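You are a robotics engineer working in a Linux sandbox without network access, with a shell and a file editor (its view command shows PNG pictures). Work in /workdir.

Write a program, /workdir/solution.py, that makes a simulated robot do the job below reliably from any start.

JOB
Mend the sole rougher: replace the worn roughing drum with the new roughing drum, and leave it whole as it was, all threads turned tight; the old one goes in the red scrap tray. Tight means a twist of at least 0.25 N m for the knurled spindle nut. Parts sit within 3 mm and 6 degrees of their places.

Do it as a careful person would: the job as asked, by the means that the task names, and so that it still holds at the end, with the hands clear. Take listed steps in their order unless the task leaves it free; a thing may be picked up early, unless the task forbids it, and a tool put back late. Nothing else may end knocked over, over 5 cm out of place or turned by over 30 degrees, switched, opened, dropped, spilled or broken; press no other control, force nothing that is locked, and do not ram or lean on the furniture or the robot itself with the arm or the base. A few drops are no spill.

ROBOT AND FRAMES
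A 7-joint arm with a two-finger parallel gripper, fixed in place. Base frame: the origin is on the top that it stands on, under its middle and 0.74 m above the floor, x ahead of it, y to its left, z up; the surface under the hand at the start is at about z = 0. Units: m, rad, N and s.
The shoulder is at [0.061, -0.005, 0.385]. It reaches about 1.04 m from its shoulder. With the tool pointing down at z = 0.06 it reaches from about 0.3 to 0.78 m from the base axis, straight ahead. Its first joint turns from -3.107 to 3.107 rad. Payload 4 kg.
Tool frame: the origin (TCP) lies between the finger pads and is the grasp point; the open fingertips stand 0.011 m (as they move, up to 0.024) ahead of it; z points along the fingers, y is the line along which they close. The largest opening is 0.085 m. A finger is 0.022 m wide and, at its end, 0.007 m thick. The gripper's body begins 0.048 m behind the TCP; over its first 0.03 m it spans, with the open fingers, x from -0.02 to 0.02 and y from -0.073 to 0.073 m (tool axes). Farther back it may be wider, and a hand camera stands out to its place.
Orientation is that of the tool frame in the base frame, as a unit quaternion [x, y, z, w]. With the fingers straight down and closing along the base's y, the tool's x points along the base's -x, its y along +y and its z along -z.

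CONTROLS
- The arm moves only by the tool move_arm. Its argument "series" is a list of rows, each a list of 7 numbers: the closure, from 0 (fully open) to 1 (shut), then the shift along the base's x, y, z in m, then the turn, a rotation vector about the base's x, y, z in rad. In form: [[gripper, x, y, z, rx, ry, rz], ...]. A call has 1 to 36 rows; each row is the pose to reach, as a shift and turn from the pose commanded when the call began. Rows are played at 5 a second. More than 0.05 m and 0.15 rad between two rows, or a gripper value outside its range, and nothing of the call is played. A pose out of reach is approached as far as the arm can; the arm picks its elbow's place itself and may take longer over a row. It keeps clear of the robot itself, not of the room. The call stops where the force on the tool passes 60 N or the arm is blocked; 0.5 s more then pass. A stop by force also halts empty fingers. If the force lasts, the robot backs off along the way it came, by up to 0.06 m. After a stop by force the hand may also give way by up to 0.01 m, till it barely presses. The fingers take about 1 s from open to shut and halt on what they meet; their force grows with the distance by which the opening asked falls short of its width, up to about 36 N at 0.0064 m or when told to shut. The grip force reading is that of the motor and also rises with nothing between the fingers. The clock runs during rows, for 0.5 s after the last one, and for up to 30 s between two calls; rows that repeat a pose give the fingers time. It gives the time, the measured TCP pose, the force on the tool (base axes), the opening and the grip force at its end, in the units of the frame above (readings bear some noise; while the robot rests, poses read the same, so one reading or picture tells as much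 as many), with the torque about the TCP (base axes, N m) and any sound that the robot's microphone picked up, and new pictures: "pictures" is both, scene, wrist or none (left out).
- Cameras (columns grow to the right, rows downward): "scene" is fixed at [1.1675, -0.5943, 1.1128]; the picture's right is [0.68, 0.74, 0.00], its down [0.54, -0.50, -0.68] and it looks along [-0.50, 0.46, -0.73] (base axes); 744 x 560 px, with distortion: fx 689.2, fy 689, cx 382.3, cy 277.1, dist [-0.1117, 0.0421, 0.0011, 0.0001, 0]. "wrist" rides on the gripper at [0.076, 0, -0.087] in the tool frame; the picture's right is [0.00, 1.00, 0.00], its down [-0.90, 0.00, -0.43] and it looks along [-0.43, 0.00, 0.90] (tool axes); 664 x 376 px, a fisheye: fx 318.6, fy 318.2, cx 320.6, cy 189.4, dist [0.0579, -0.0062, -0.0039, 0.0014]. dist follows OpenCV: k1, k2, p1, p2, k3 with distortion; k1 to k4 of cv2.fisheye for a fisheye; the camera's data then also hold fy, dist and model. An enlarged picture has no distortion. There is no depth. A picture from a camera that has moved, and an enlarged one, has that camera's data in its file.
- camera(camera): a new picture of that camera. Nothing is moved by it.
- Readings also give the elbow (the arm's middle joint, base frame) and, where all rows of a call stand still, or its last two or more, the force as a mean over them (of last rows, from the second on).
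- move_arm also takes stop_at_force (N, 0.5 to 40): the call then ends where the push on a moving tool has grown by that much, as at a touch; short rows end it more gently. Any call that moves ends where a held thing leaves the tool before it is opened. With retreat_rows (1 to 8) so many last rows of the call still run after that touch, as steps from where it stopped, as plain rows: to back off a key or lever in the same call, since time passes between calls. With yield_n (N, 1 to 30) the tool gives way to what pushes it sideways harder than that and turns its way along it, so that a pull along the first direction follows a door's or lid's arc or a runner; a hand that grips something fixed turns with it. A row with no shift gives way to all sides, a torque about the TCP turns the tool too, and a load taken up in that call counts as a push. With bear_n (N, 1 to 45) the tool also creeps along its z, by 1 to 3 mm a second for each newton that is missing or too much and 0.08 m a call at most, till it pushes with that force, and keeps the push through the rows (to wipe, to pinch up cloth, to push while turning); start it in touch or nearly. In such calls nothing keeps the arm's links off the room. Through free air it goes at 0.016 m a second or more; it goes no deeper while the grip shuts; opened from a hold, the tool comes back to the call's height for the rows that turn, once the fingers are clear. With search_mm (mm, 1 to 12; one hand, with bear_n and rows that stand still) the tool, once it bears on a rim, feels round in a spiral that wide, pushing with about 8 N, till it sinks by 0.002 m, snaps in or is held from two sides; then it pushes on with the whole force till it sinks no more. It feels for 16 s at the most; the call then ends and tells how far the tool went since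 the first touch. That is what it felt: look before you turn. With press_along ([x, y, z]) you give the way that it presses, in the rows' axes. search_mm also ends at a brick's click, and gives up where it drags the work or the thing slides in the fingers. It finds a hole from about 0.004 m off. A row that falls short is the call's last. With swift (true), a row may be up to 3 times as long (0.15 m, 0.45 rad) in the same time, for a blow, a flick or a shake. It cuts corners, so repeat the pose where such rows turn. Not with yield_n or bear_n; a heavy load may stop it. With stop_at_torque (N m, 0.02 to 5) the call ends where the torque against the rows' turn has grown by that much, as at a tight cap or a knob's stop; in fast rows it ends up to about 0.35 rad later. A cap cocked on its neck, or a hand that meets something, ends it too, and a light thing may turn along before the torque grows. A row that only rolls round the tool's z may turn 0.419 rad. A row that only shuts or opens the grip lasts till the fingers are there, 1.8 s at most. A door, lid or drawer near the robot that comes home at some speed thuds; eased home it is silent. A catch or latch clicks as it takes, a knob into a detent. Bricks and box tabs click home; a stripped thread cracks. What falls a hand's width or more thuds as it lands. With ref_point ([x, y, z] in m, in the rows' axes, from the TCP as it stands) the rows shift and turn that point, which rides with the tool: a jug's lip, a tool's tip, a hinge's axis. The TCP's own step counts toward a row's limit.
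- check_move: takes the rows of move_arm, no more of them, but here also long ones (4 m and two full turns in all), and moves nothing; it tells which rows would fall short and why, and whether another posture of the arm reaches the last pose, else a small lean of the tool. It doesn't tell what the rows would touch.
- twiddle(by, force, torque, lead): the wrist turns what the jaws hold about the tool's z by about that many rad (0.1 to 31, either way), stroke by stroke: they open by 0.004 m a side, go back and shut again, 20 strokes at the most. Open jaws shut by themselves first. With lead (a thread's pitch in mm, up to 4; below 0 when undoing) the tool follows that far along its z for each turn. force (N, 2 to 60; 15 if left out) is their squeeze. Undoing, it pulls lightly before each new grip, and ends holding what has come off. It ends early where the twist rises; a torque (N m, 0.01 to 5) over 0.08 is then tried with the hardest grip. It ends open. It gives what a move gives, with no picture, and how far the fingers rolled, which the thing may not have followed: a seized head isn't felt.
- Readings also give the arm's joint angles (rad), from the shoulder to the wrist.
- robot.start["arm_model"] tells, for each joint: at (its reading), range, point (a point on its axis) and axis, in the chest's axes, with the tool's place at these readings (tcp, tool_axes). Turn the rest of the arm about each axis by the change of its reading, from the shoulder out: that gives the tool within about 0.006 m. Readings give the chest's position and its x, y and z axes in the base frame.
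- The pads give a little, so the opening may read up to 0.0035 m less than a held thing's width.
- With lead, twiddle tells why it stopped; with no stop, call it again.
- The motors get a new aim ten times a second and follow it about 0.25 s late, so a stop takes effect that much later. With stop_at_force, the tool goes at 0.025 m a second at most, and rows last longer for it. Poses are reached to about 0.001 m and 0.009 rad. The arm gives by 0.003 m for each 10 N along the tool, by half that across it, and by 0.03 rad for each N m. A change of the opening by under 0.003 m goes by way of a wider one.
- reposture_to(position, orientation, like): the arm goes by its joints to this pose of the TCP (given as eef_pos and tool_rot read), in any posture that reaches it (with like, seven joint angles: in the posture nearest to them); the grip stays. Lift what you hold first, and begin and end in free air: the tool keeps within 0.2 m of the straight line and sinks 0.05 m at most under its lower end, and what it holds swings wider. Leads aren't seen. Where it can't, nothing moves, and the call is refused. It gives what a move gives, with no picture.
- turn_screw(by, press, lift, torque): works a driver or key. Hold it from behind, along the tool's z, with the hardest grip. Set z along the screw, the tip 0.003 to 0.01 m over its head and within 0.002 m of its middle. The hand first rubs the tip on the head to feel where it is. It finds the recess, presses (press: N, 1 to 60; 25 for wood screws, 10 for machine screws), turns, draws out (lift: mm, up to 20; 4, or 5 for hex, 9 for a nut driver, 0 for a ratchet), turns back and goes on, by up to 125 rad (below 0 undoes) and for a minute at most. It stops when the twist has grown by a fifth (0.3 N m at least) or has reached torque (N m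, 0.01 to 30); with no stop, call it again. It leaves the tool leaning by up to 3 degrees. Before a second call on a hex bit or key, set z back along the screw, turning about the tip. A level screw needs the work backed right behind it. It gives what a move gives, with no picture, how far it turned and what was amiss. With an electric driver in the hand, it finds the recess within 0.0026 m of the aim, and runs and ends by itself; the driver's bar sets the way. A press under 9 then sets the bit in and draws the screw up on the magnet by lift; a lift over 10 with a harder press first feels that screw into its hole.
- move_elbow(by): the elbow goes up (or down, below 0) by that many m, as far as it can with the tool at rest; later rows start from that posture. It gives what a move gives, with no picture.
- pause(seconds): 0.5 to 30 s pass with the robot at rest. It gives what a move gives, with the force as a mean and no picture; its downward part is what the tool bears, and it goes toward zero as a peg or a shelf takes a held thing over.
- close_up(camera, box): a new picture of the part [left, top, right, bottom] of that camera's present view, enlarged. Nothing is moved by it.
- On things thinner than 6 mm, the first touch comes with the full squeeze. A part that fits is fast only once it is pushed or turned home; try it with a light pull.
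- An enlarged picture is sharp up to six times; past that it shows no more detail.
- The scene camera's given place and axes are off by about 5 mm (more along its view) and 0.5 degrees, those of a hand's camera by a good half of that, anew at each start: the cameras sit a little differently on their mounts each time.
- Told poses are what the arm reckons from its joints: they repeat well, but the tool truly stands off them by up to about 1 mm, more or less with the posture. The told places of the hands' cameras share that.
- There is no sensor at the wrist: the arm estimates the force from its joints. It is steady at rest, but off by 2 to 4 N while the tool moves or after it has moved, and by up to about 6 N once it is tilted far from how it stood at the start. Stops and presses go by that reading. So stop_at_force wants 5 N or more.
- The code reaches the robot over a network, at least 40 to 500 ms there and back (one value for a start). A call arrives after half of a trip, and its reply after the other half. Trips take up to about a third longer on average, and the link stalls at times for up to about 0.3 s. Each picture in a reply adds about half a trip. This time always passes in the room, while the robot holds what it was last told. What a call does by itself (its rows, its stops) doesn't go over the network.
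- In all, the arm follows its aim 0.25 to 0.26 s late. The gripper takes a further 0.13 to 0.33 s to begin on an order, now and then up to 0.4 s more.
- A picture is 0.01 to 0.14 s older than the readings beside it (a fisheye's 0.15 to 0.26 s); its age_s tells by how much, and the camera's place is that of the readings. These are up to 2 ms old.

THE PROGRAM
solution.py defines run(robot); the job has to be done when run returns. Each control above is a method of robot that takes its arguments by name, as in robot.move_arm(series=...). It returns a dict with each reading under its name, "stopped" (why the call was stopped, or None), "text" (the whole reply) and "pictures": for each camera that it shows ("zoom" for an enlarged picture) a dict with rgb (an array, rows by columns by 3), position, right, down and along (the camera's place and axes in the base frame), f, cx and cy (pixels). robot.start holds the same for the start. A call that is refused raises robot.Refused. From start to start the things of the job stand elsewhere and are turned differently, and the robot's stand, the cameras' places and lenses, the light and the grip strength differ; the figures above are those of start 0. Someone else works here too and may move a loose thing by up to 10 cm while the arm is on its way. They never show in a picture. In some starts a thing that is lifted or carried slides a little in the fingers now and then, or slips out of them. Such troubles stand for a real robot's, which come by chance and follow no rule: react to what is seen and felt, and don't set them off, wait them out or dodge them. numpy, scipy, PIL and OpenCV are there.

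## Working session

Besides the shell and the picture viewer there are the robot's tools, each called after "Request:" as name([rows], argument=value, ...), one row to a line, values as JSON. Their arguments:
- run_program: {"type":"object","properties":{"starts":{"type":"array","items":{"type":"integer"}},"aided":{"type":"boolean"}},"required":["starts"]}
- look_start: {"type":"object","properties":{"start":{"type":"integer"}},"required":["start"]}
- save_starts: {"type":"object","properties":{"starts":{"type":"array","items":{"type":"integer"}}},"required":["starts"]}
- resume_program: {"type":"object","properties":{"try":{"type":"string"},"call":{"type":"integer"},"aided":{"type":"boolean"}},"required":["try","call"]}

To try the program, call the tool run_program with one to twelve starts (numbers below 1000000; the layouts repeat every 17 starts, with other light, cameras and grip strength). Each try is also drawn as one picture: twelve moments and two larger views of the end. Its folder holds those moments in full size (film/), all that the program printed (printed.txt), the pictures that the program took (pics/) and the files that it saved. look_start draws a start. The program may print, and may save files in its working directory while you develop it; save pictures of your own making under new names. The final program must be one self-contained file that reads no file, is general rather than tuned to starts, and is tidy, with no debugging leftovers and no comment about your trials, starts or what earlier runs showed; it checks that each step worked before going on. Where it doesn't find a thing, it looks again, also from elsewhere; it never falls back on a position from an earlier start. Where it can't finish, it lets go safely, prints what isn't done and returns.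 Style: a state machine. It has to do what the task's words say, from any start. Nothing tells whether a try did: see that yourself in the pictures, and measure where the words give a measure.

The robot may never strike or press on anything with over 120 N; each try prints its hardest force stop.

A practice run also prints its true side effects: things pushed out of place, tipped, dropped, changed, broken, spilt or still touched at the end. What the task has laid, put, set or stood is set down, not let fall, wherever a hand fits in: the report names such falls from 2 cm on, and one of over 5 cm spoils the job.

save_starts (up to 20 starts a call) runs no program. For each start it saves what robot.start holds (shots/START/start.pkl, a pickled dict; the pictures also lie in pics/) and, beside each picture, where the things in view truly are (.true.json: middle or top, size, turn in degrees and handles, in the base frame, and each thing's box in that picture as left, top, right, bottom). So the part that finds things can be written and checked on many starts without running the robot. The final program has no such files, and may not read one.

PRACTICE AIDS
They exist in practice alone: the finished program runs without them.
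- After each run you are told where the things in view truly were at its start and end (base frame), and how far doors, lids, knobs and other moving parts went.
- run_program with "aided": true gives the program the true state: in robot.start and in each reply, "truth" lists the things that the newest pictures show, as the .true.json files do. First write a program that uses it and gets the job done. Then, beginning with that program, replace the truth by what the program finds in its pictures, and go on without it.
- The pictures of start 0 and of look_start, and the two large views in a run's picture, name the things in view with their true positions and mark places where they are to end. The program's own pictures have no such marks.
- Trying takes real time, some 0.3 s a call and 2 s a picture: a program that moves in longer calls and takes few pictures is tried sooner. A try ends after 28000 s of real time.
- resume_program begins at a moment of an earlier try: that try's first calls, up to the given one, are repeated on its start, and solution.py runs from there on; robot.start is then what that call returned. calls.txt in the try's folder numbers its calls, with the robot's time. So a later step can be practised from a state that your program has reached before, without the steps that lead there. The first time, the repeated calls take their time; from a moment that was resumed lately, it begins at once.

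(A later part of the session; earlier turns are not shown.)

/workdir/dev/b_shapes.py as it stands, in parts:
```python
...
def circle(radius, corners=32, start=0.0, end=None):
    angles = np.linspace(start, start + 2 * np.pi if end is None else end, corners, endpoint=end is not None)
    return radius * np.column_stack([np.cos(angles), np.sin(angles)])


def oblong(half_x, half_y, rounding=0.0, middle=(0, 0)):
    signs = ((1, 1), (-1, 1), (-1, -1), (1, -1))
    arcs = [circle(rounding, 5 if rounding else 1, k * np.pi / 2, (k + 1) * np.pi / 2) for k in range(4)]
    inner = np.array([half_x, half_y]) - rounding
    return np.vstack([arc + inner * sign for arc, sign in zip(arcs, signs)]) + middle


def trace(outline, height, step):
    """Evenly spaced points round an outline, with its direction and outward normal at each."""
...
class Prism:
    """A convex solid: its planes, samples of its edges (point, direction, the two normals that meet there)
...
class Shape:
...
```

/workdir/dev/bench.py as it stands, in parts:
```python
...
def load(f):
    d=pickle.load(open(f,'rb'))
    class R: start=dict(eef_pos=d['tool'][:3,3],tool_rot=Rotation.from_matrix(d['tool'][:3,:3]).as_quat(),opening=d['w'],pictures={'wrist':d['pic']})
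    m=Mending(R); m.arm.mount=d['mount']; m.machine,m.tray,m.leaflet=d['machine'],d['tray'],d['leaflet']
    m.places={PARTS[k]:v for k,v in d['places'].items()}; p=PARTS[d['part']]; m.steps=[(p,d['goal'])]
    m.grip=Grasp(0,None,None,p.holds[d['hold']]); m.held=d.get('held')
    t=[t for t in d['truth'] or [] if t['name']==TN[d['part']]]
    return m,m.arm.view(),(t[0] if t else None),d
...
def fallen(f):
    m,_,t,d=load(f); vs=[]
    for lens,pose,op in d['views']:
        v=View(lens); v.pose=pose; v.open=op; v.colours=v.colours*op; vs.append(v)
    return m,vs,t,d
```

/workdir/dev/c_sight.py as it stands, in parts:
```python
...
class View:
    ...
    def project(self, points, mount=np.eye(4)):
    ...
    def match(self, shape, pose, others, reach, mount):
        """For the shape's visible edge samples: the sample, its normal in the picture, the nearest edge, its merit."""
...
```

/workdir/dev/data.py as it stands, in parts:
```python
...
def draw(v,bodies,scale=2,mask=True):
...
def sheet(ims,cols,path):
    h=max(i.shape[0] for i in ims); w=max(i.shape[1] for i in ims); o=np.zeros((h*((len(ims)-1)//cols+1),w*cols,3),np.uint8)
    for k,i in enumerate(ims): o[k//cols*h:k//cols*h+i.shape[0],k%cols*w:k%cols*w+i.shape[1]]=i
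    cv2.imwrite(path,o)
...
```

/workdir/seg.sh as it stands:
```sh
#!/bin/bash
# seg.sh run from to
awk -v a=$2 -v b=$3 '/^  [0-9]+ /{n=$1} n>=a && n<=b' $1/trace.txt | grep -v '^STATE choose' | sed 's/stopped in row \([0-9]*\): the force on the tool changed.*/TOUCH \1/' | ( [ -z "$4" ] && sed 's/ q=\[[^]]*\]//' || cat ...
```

View /tmp/m.png

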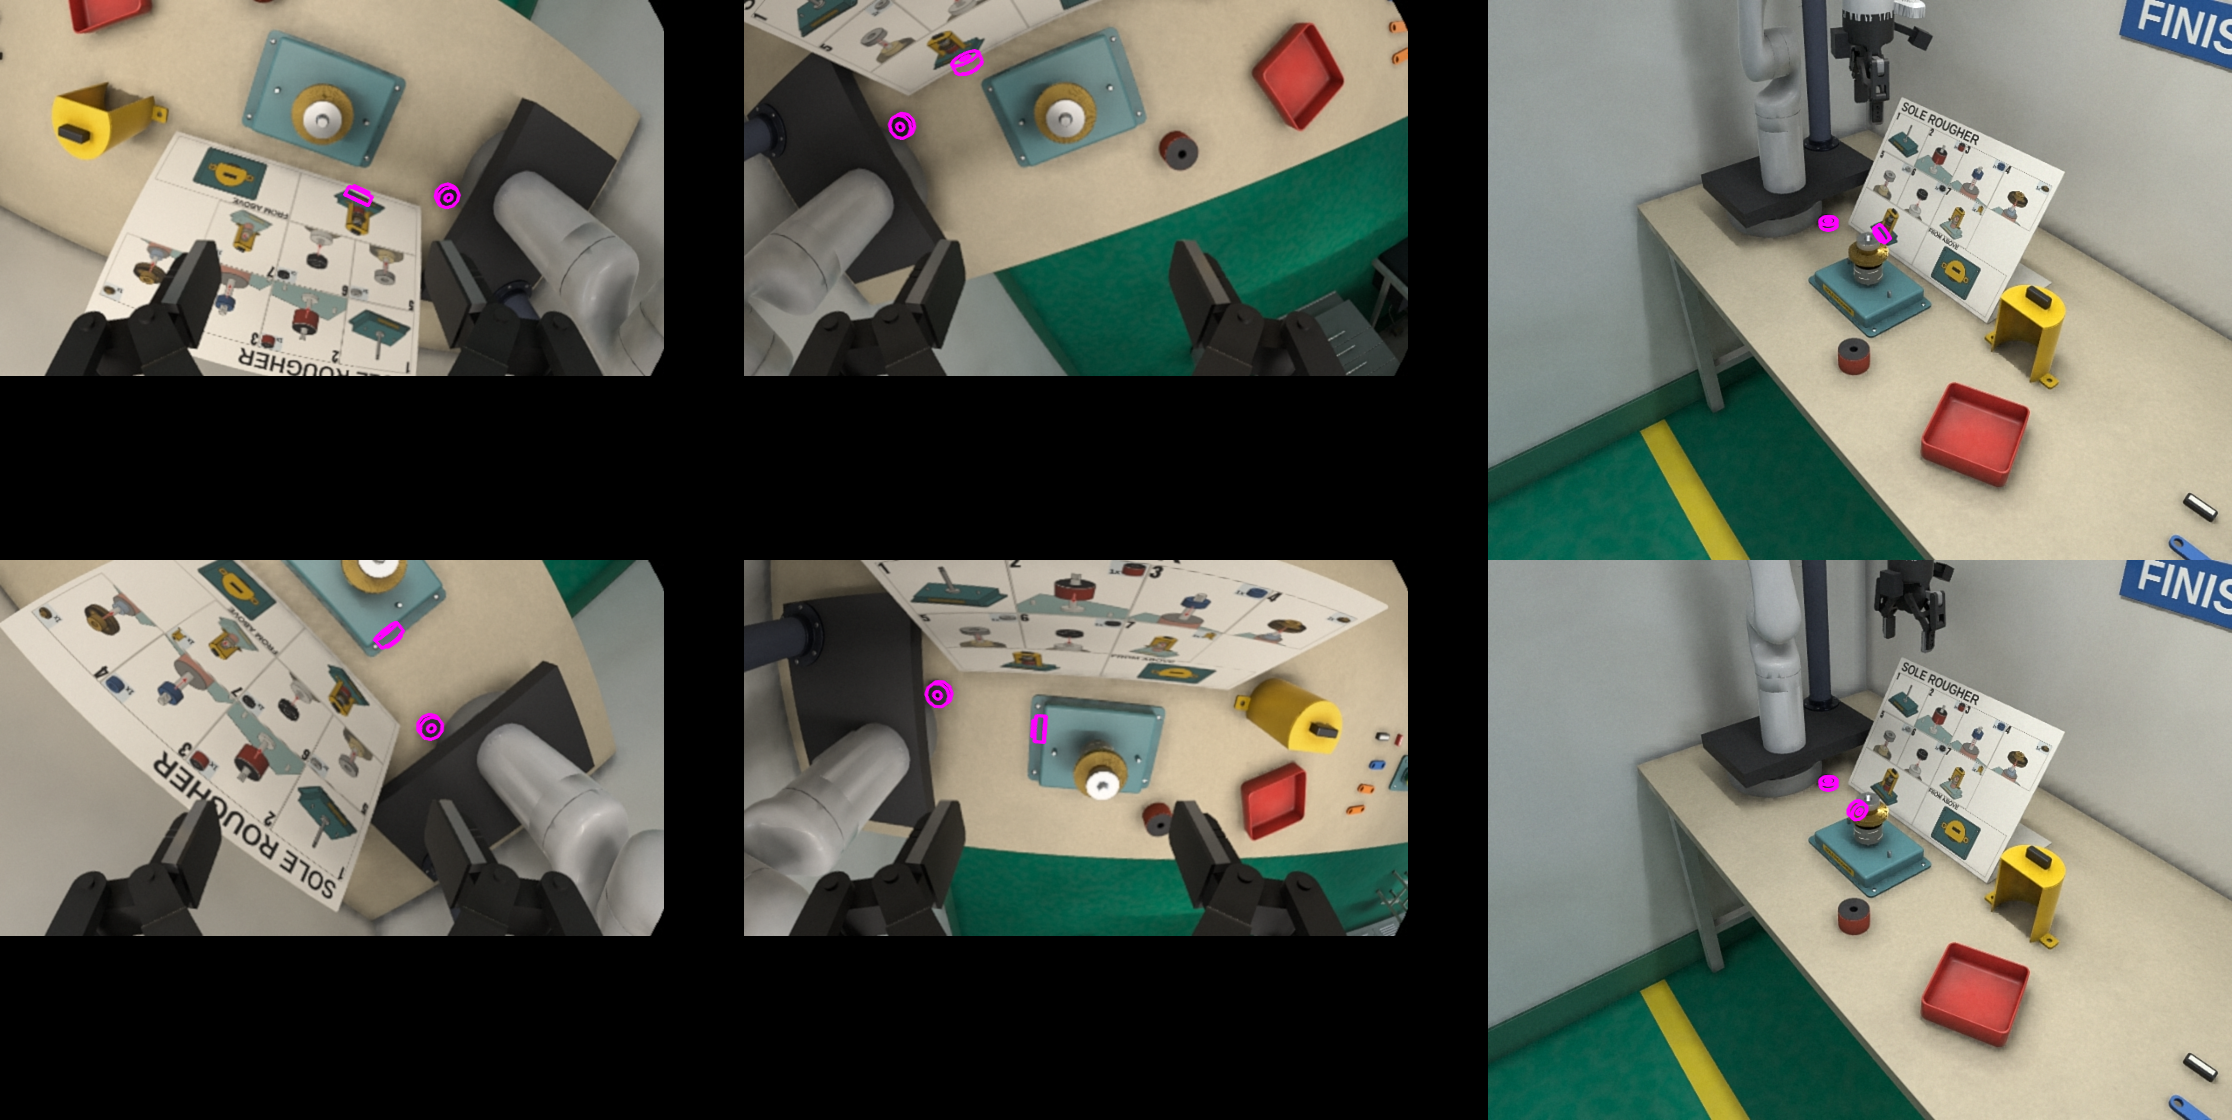

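```bash
cd /workdir && python3 - <<'E'
import re,glob,collections
res=collections.defaultdict(list)
for f in sorted(glob.glob('runs/02[123]_*/trace.txt')):
    st=None;rows=0
    for l in open(f):
        if l.startswith('STATE'):
            if st and st.startswith('carry'): res[st].append(rows)
            st=l[6:].strip(); rows=0
        else:
            m=re.match(r'\s+\d+ move_arm\[(\d+)\]',l)
            if m: rows+=int(m.group(1))
for k,v in res.items(): print(k,sorted(v))
E
cat dev/plan.py; ls shots | head -30 | tr '\n' ' '
```

```text
carry guard laid aside [10, 10, 10, 11, 11, 11, 12, 12, 12, 12, 12, 12, 12, 12, 12, 12, 12, 12, 12, 12, 12]
carry spindle nut laid aside [29, 30, 33, 36, 36, 37, 37, 37, 37, 38, 38, 38, 38, 39, 39, 39, 39, 39, 41, 51, 52]
carry clamp flange laid aside [7, 7, 7, 8, 8, 8, 8, 8, 8, 8, 8, 8, 9, 9, 9, 10, 12, 13, 14, 15, 15]
carry brass brush laid aside [3, 3, 3, 4, 4, 4, 4, 4, 4, 4, 8, 8, 8, 8, 8, 9, 9, 9, 9, 9, 9, 9, 10, 10, 11, 11, 11, 11, 11, 14, 20]
carry spacer laid aside [7, 7, 7, 7, 7, 8, 8, 8, 8, 8, 8, 8, 8, 9, 9, 9, 10, 10, 11, 11]
carry worn drum put in the scrap tray [9, 9, 12, 12, 12, 13, 16, 18, 18, 18, 19, 21, 23, 23, 25, 25, 25, 25, 35, 37, 39, 75]
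carry new drum fitted to the machine [9, 9, 9, 9, 10, 11, 12, 12, 12, 12, 13, 13, 14, 15, 16, 18, 18, 20, 32, 33, 40]
carry spacer fitted to the machine [7, 7, 8, 8, 8, 8, 8, 8, 9, 9, 9, 9, 9, 9, 9, 9, 9, 10, 10, 11]
carry brass brush fitted to the machine [1, 8, 8, 9, 9, 9, 9, 9, 9, 9, 10, 10, 10, 10, 11, 11, 11, 11, 13, 15, 18]
carry clamp flange fitted to the machine [7, 8, 8, 8, 8, 8, 8, 8, 9, 9, 9, 9, 9, 10, 10, 10, 12, 12, 14, 15]
carry spindle nut fitted to the machine [7, 8, 8, 8, 8, 8, 8, 8, 9, 9, 9, 9, 9, 10, 10, 10, 10, 10, 10, 12]
carry guard fitted to the machine [10, 11, 11, 11, 11, 11, 12, 12, 12, 12, 12, 12, 12, 12, 12, 12, 12, 13, 13, 13]
exec(open('/workdir/dev/data.py').read())
import sys
class R: start=dict(eef_pos=[.4,0,.4],tool_rot=[0,1,0,0],opening=.085)
def setup(k):
    e,sc,wr=shot(k)
    m=Mending(R); g=truth(e,'guard'); m.machine=upright(*g[:2,3],0,yaw_of(g)); m.tray=other(e,'tray')
    L=other(e,'leaflet'); m.leaflet=L
    m.places={p:raised(m.machine,p.seat) for p in [worn_drum,*STACK]}; m.places[new_drum]=truth(e,'new')
    x, y = np.meshgrid(np.arange(-0.45, 0.45, 0.01), np.arange(-0.32, 0.2, 0.01))
    cells = apply(m.machine, np.column_stack([x.ravel(), y.ravel(), np.zeros(x.size)]))
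    bare=(distance_to(m.bodies()+[(TRAY,m.tray)],cells+.003*UP)>0.005)&(y.ravel()>-.245)
    bare=np.pad(bare.reshape(x.shape),1).astype(np.uint8)
    m.spots,m.room=cells,0.01*cv2.distanceTransform(bare,cv2.DIST_L2,5)[1:-1,1:-1].ravel()
    def go(target):
        load=np.zeros((0,3)) if m.held is None else apply(m.held,m.part.shape.points[::5])
        sp=np.vstack([hand_spheres(m.arm.width),np.pad(load,((0,0),(0,1)))])
        m.arm.reading={'joint angles':joints_for(m.arm.aim)}
        try: n=len(m.arm.route(target,sp,ON_TABLE+m.bodies()))
        except Hindered: n='NOWAY'
        m.arm.aim=target; return n
    return m,go
def tilt(t): return np.arctan2(t[2,0],-t[2,2])
if __name__=='__main__':
  for k in map(int,sys.argv[1:]):
    m,go=setup(k); print('==',k,m.machine[:2,3],'tray',m.tray[:2,3],'drum',m.places[new_drum][:2,3])
    m.arm.aim=hand_pose(m.machine[:3,3]+.38*UP,azimuth(m.machine[:3,3]))
    while m.steps:
        t=time.time()
        try:
            m.plan_grasp(); g=m.grip; m.arm.width=opening_for(g.hold)
            n1=go(backed(g.tool,.12)); m.held=inverse(g.tool)@g.pose; del m.places[m.part]
            m.arm.aim=raised(g.tool,m.hover_height(g.pose))
            tool=m.plan_setting(); n2=go(raised(tool,m.hover_height(m.setting)))
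        except Setback as e: print('   FAIL',m.part.name,e); break
        if m.goal==ASIDE: print('     ',m.part.name,'room %.3f reach %.2f strain %.2f'%(m.room_at(m.setting[None,:3,3],m.part)[0],np.linalg.norm(m.setting[:2,3]-SHOULDER[:2]),strain(tool)))
        bad=m.goal!=m.steps[0][1] or 'NOWAY' in (n1,n2)
        if bad or 'drum' in m.part.name or g.cost>2.5 or strain(tool)>1.2: print('  ',m.part.name,m.goal,'BAD' if bad else '','cost %.2f tilt %.2f'%(g.cost,tilt(g.tool)),joints_for(g.tool)[[1,3,5,6]],'->',joints_for(tool)[[1,3,5,6]],n1,n2,'%.1fs'%(time.time()-t))
        m.places[m.part]=m.setting; m.held=None; m.arm.aim=backed(tool,.07); m.steps.pop(0)
0 1 10 11 12 13 14 15 16 2 3 4 5 6 7 8 9 
```

```bash
cd /workdir && cat > /tmp/t3.py <<'E'
exec(open('/workdir/dev/bench.py').read())
ims=[]
ST=Shape(Prism(oblong(.09,.18,middle=(0.0,0)),.06,.09),Prism(circle(.10),0,.06),Prism(circle(.046)+(.06,0),.09,.4))
for n in ('041','052'):
    m,vs,t,d=fallen(f'/workdir/runs/027_start205/fallen_{n}.pkl')
    for v in vs:
        c=v.project(np.array([0.05,0,.05])); im=draw(v,[(ST,np.eye(4))],2,False); x,y=(2*c).astype(int); im=cv2.copyMakeBorder(im,300,300,300,300,0)
        ims.append(im[y:y+600,x:x+600])
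sheet(ims,3,'/tmp/m.png')
E
python3 /tmp/t3.py
```

```text
(no output)
```

View /tmp/m.png

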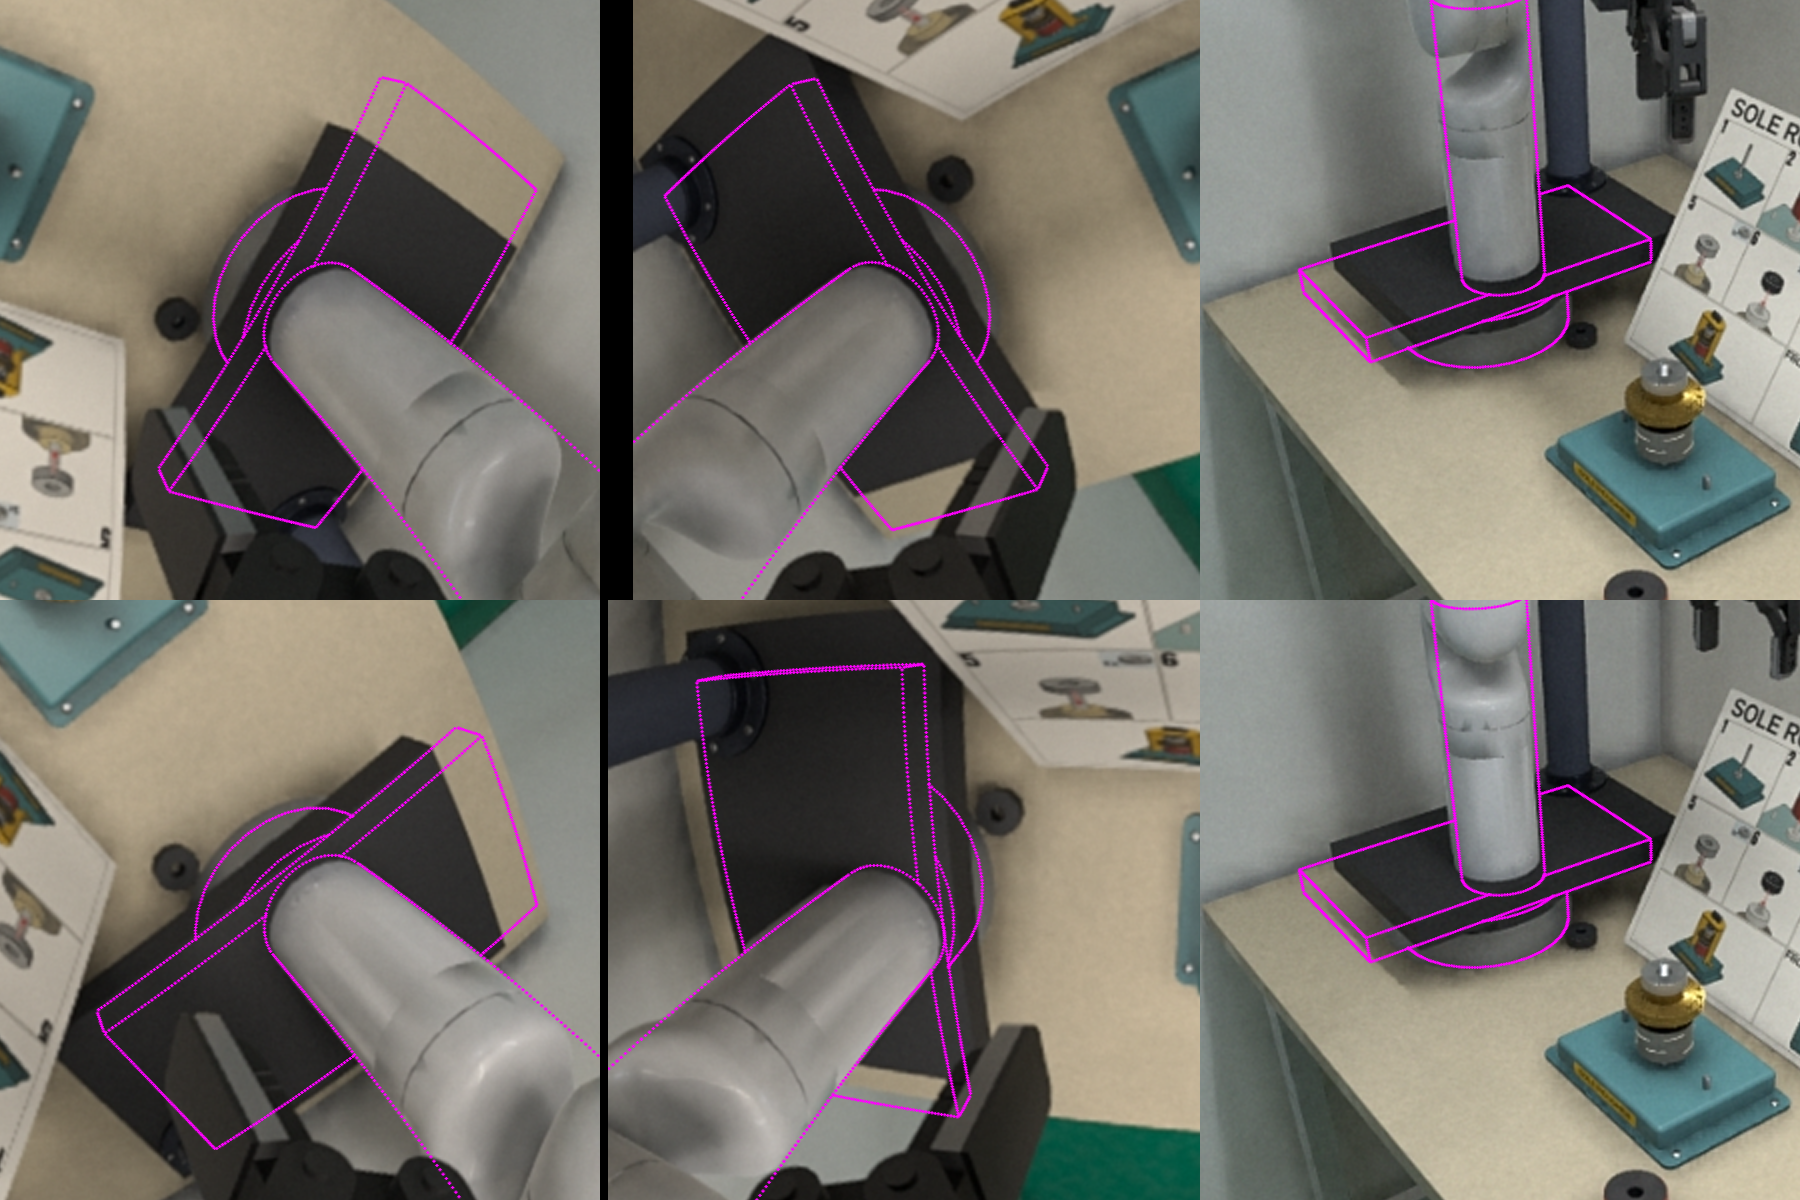

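```bash
cd /workdir && python3 - <<'E'
import pickle
st=pickle.load(open('shots/0/start.pkl','rb')); 
for j in st['arm_model']['joints'] if 'joints' in st['arm_model'] else [st['arm_model']]: print(j)
E
for r in runs/023_* runs/027_*; do grep -h -A3 "come off" $r/trace.txt | grep -o 'twiddle.*\]' | sed 's/.*p=/p=/' | cut -c1-150; done; ./seg.sh runs/023_start103 24 40 q
```

```text
{'at': [0.25953, 0.31259, 0.92607, 1.61757, -0.25639, 1.33989, -2.43927], 'range': [[-3.05433, 3.05433], [-2.19911, 2.19911], [-3.05433, 3.05433], [0.03491, 2.53073], [-3.05433, 3.05433], [-2.04204, 2.04204], [-3.05433, 3.05433]], 'point': [[0.06, 0.0, -0.1283], [0.0614, -0.0052, 0.0], [0.1255, 0.0053, 0.2002], [0.1918, 0.0268, 0.3988], [0.3504, -0.0993, 0.3495], [0.4292, -0.1658, 0.3253], [0.4294, -0.1655, 0.1578]], 'axis': [[0.0, 0.0, 1.0], [-0.2567, 0.9665, 0.0], [-0.2972, -0.0789, -0.9515], [0.5808, 0.7761, -0.2458], [-0.7431, 0.6287, 0.2291], [0.6461, 0.7633, 0.0011], [-0.0005, -0.001, 1.0]], 'slides': [False, False, False, False, False, False, False], 'tcp': [0.4295, -0.1653, 0.0158], 'tool_axes': [[-1.0, 0.0002, -0.0005], [0.0002, 1.0, 0.001], [0.0005, 0.001, -1.0]]}
p=[0.4693, -0.0056, 0.1716] F=[-0.8, 1.3, -2.6] w=0.036 g=29.8 q=[-0.68, 0.87, -1.06, 1.94, 0.96, 0.94, 2.97] ['fingers rolled: -12.566', 'strokes: 5'
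p=[0.3694, -0.0061, 0.1697] F=[1.3, 0.2, -1.0] w=0.036 g=34.1 q=[-0.82, 0.83, -1.2, 2.24, 1.07, 0.88, 2.92] ['fingers rolled: -12.566', 'strokes: 5', 
p=[0.3703, -0.0552, 0.1721] F=[0.0, -0.4, -0.3] w=0.038 g=42.5 q=[-0.92, 0.75, -1.09, 2.23, 1.01, 0.81, 2.88] ['fingers rolled: -12.566', 'strokes: 5'
p=[0.32, 0.1448, 0.1728] F=[1.3, -0.5, -1.5] w=0.036 g=33.9 q=[-0.3, 0.82, -1.23, 2.28, 1.09, 0.9, 2.88] ['fingers rolled: -12.566', 'strokes: 5', 'st
p=[0.3202, 0.1449, 0.173] F=[-0.4, -0.7, -1.1] w=0.0361 g=41.2 q=[-0.3, 0.82, -1.23, 2.28, 1.09, 0.89, 2.88] ['fingers rolled: -12.566', 'strokes: 5',
p=[0.32, 0.1457, 0.1724] F=[1.0, -0.6, -1.0] w=0.0359 g=31.0 q=[-0.3, 0.83, -1.23, 2.27, 1.09, 0.9, 2.87] ['fingers rolled: -12.566', 'strokes: 5', 's
p=[0.3698, -0.0048, 0.1716] F=[0.4, -0.2, -1.2] w=0.036 g=39.7 q=[-0.81, 0.8, -1.17, 2.24, 1.04, 0.85, 2.96] ['fingers rolled: -12.566', 'strokes: 5',
  24 move_arm[3] t=59.1 p=[0.6797, 0.0858, 0.1548] F=[0.8, -0.9, 0.9] w=0.0275 g=0.0 q=[0.11, 0.99, -0.06, 1.1, 0.06, 1.06, -0.17] 
  25 move_arm[5] t=60.8 p=[0.6786, 0.0856, 0.2249] F=[-0.1, -0.8, -0.6] w=0.0275 g=0.1 q=[0.11, 0.9, -0.06, 1.03, 0.05, 1.21, -0.17] 
  26 move_arm[2 wrist] t=61.9 p=[0.6791, 0.0859, 0.225] F=[-0.5, 0.5, 1.2] w=0.0275 g=0.0 q=[0.11, 0.9, -0.06, 1.03, 0.05, 1.21, -0.17] 
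  SIGHT release guard 0.84 err=[-1.7 -0.7 -1.8] lean=0.0/0 yaw=-0.1
STATE approach spindle nut laid aside
  27 move_arm[11] t=65.4 p=[0.3685, -0.0058, 0.1949] F=[0.1, 0.8, 0.8] w=0.0545 g=0.1 q=[-0.09, 0.37, -0.08, 2.26, 0.06, 0.51, -0.04] 
STATE grasp spindle nut laid aside
  grip cost 0.44 [-0.02, 0.48, 0.0, 2.29, 0.0, 0.37, 0.02]
  28 move_arm[1] t=66.3 p=[0.3692, -0.0056, 0.1842] F=[0.6, -1.1, -0.5] w=0.0545 g=0.0 q=[-0.09, 0.4, -0.08, 2.25, 0.06, 0.49, -0.04] 
  29 move_arm[6] t=68.2 p=[0.3683, -0.0053, 0.1544] F=[-1.8, 0.5, -0.6] w=0.0545 g=0.1 q=[-0.07, 0.48, -0.06, 2.29, 0.08, 0.37, -0.06] 
STATE unscrew spindle nut laid aside
  30 twiddle[0] t=130.6 p=[0.3694, -0.0053, 0.1577] F=[0.1, -1.3, -0.6] w=0.0545 g=0.1 q=[-0.75, 0.79, -1.09, 2.26, 1.1, 0.8, 2.89] ['fingers rolled: -13.439', 'strokes: 5']
  31 twiddle[0] t=202.9 p=[0.3693, -0.0053, 0.1616] F=[0.1, -0.4, -0.6] w=0.0545 g=0.1 q=[-0.76, 0.78, -1.1, 2.26, 1.08, 0.8, 2.92] ['fingers rolled: -12.566', 'strokes: 5']
  32 twiddle[0] t=271.9 p=[0.3694, -0.0061, 0.1697] F=[1.3, 0.2, -1.0] w=0.036 g=34.1 q=[-0.82, 0.83, -1.2, 2.24, 1.07, 0.88, 2.92] ['fingers rolled: -12.566', 'strokes: 5', 'stopped: it has come off its thread and is still held']
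  33 move_arm[3] t=273.2 p=[0.3694, -0.0061, 0.1697] F=[1.5, 0.1, -0.8] w=0.036 g=34.6 q=[-0.82, 0.83, -1.2, 2.24, 1.07, 0.88, 2.92] 
STATE lift spindle nut laid aside
  34 move_arm[2] t=274.3 p=[0.3696, -0.0059, 0.1997] F=[0.4, -1.7, -1.2] w=0.036 g=33.6 q=[-0.9, 0.85, -1.36, 2.21, 1.02, 1.02, 2.94] 
STATE carry spindle nut laid aside
  35 move_arm[20] t=279.0 p=[0.4014, -0.083, 0.1597] F=[0.3, -1.1, 0.5] w=0.036 g=33.8 q=[-0.81, 0.69, -0.81, 2.13, 0.83, 0.67, 1.17] 
  36 move_arm[19] t=283.6 p=[0.3986, -0.1653, 0.0813] F=[-0.1, 0.2, 0.1] w=0.036 g=34.1 q=[-0.52, 0.76, -0.09, 2.1, 0.23, 0.3, -0.28] 
  37 move_arm[2 wrist] t=284.7 p=[0.3985, -0.1655, 0.0818] F=[0.7, 0.0, -0.4] w=0.036 g=34.0 q=[-0.52, 0.76, -0.09, 2.1, 0.22, 0.3, -0.28] 
  HELD carry spindle nut 0.63 shift=[-2.5  0.7  2.6] err=[-3.   1.1 -3.7] lean=0.4/1 yaw=-0.0
STATE lower spindle nut laid aside
  38 move_arm[2] t=286.0 p=[0.401, -0.1656, 0.0445] F=[-0.4, 0.1, 0.8] w=0.036 g=33.7 q=[-0.49, 0.85, -0.06, 2.09, 0.23, 0.19, -0.3] 
  39 move_arm[5] t=287.8 p=[0.4015, -0.167, 0.0264] F=[0.5, -1.7, 0.4] w=0.036 g=34.0 q=[-0.48, 0.9, -0.04, 2.09, 0.23, 0.15, -0.3] ["TOUCH 5
STATE release spindle nut laid aside
  40 move_arm[3] t=289.5 p=[0.4013, -0.1669, 0.0263] F=[-0.1, -1.0, -0.5] w=0.0505 g=0.0 q=[-0.48, 0.9, -0.04, 2.09, 0.23, 0.15, -0.3] 
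```

```bash
cd /workdir && cat > /tmp/t3.py <<'E'
exec(open('/workdir/dev/bench.py').read())
V=[]
for n in ('041','052'):
    m,vs,t,d=fallen(f'/workdir/runs/027_start205/fallen_{n}.pkl'); V+=vs
def mk(p): return Shape(Prism(oblong((p[1]-p[0])/2,(p[3]-p[2])/2,middle=((p[0]+p[1])/2,(p[2]+p[3])/2)),p[4],p[5]),Prism(circle(.10),0,p[4]),Prism(circle(.046)+(.06,0),p[5],.4),Prism(circle(.033)+(-.04,.17),p[5],.6))
ST=mk([-.10,.12,-.125,.27,.075,.105])
ims=[]
for v in V:
        c=v.project(np.array([0.03,0.06,.08])); im=draw(v,[(ST,np.eye(4))],2,False); x,y=(2*c).astype(int); im=cv2.copyMakeBorder(im,300,300,300,300,0)
        ims.append(im[y:y+600,x:x+600])
sheet(ims,3,'/tmp/m.png')
E
python3 /tmp/t3.py
```

```text
(no output)
```

View /tmp/m.png

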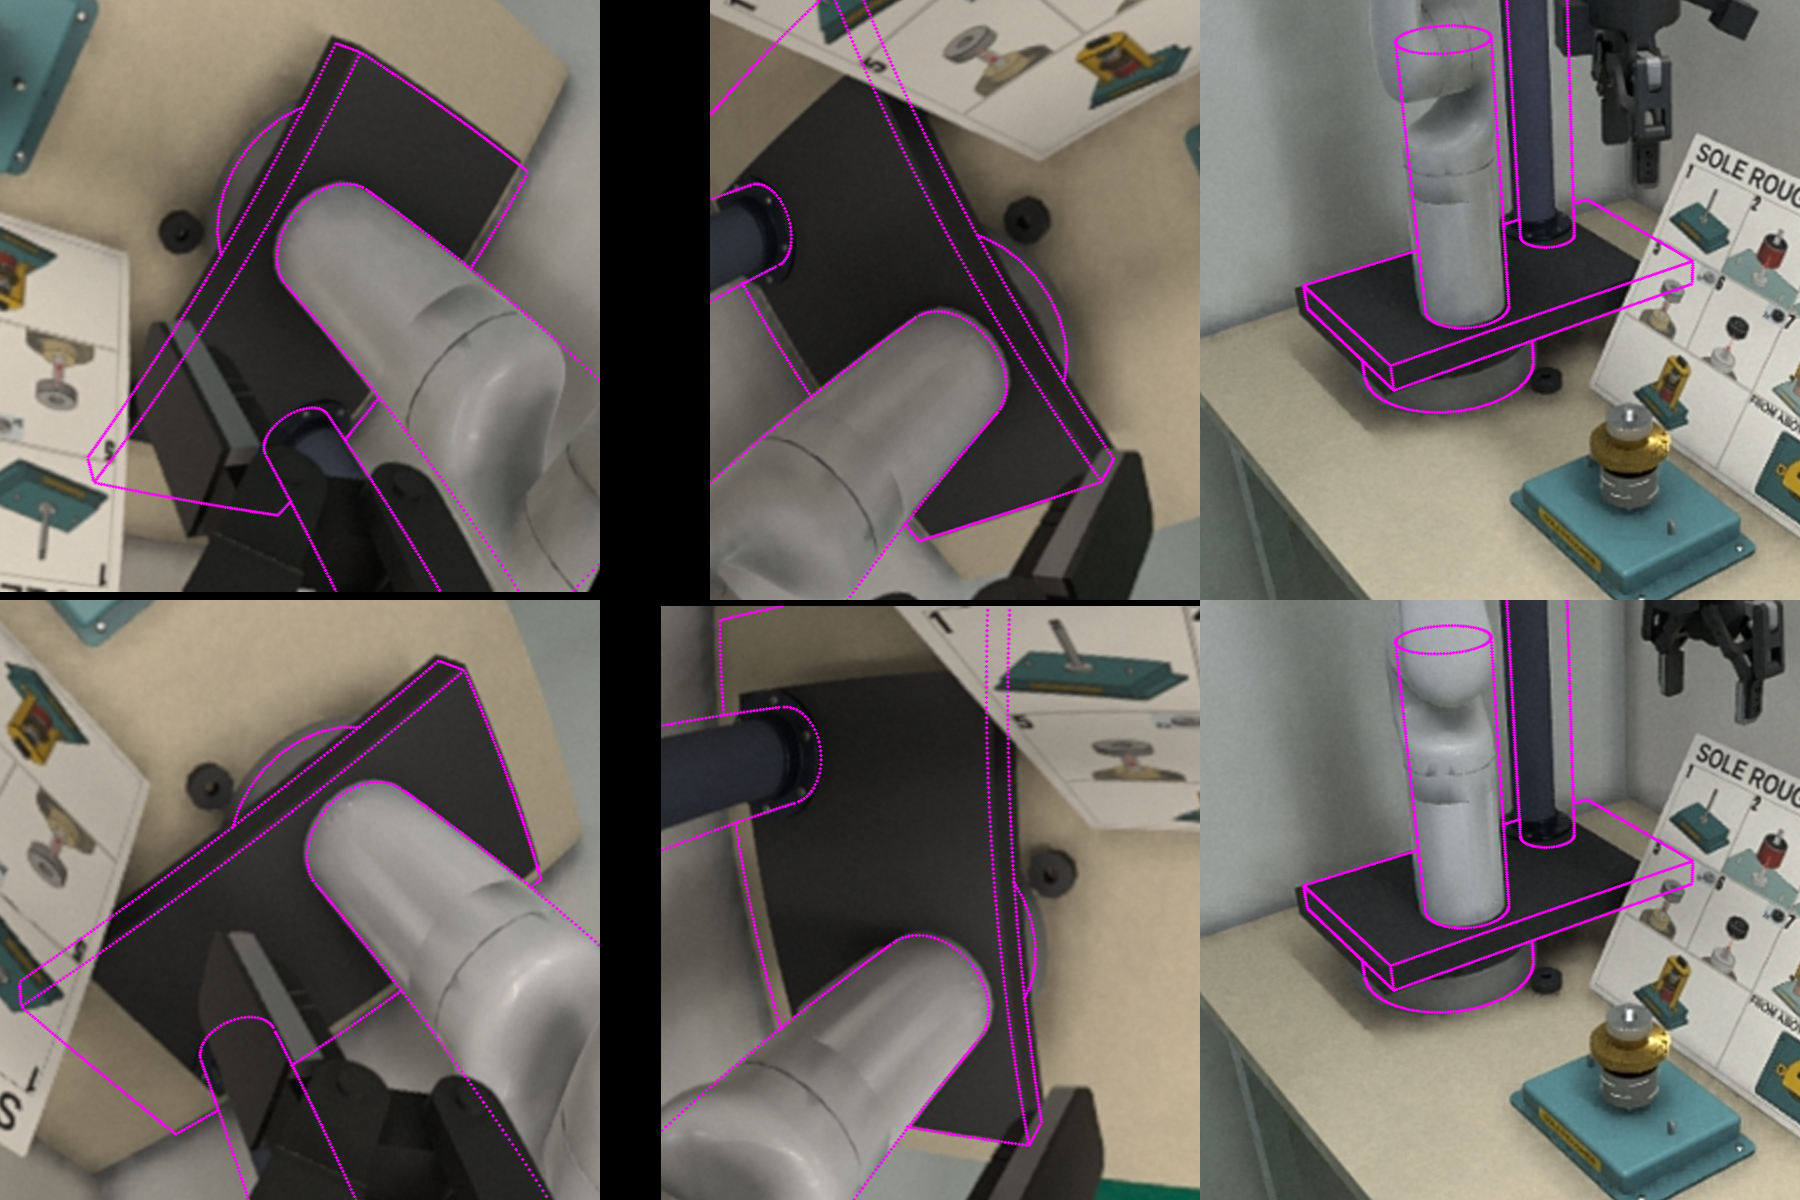

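```bash
cd /workdir && python3 - <<'E'
import re,glob,collections,numpy as np
res=collections.defaultdict(list)
for f in sorted(glob.glob('runs/0{17,21,22,23}_*/trace.txt'.replace('{17,21,22,23}','[12][1237]'))):
    for l in open(f):
        m=re.match(r'\s+HELD (\w+) (.*?) (\d\.\d+) shift=\[(.*?)\]',l)
        if m: res[m.group(2)].append(np.array(m.group(4).split(),float))
for k,v in res.items():
    v=np.array(v); print(k,len(v),'z top',np.sort(v[:,2])[-8:],'|x| top',np.sort(abs(v[:,0]))[-4:])
E
```

```text
guard 46 z top [0.5 0.5 0.5 0.6 0.7 0.7 0.9 3.2] |x| top [1.2 1.2 1.3 1.5]
spindle nut 61 z top [3.7 3.8 4.2 4.3 4.5 4.6 4.8 5.1] |x| top [2.5 5.4 6.3 6.9]
clamp flange 45 z top [-0.3 -0.3 -0.1 -0.1 -0.1  0.   0.1  0.1] |x| top [1.3 1.5 1.6 1.8]
brass brush 62 z top [2.3 2.6 2.6 2.6 2.7 3.  4.4 7.5] |x| top [1.5 1.8 2.2 2.5]
spacer 45 z top [1.3 1.9 2.  2.4 2.7 3.4 4.4 5.6] |x| top [1.6 1.9 5.8 6.4]
worn drum 49 z top [ 0.7  0.9  1.2  1.3  1.5  5.1  5.3 14.3] |x| top [1.4 1.4 1.8 4.3]
new drum 22 z top [0.7 0.8 0.9 1.1 1.7 2.9 2.9 3.1] |x| top [1.2 1.5 1.7 2. ]
```

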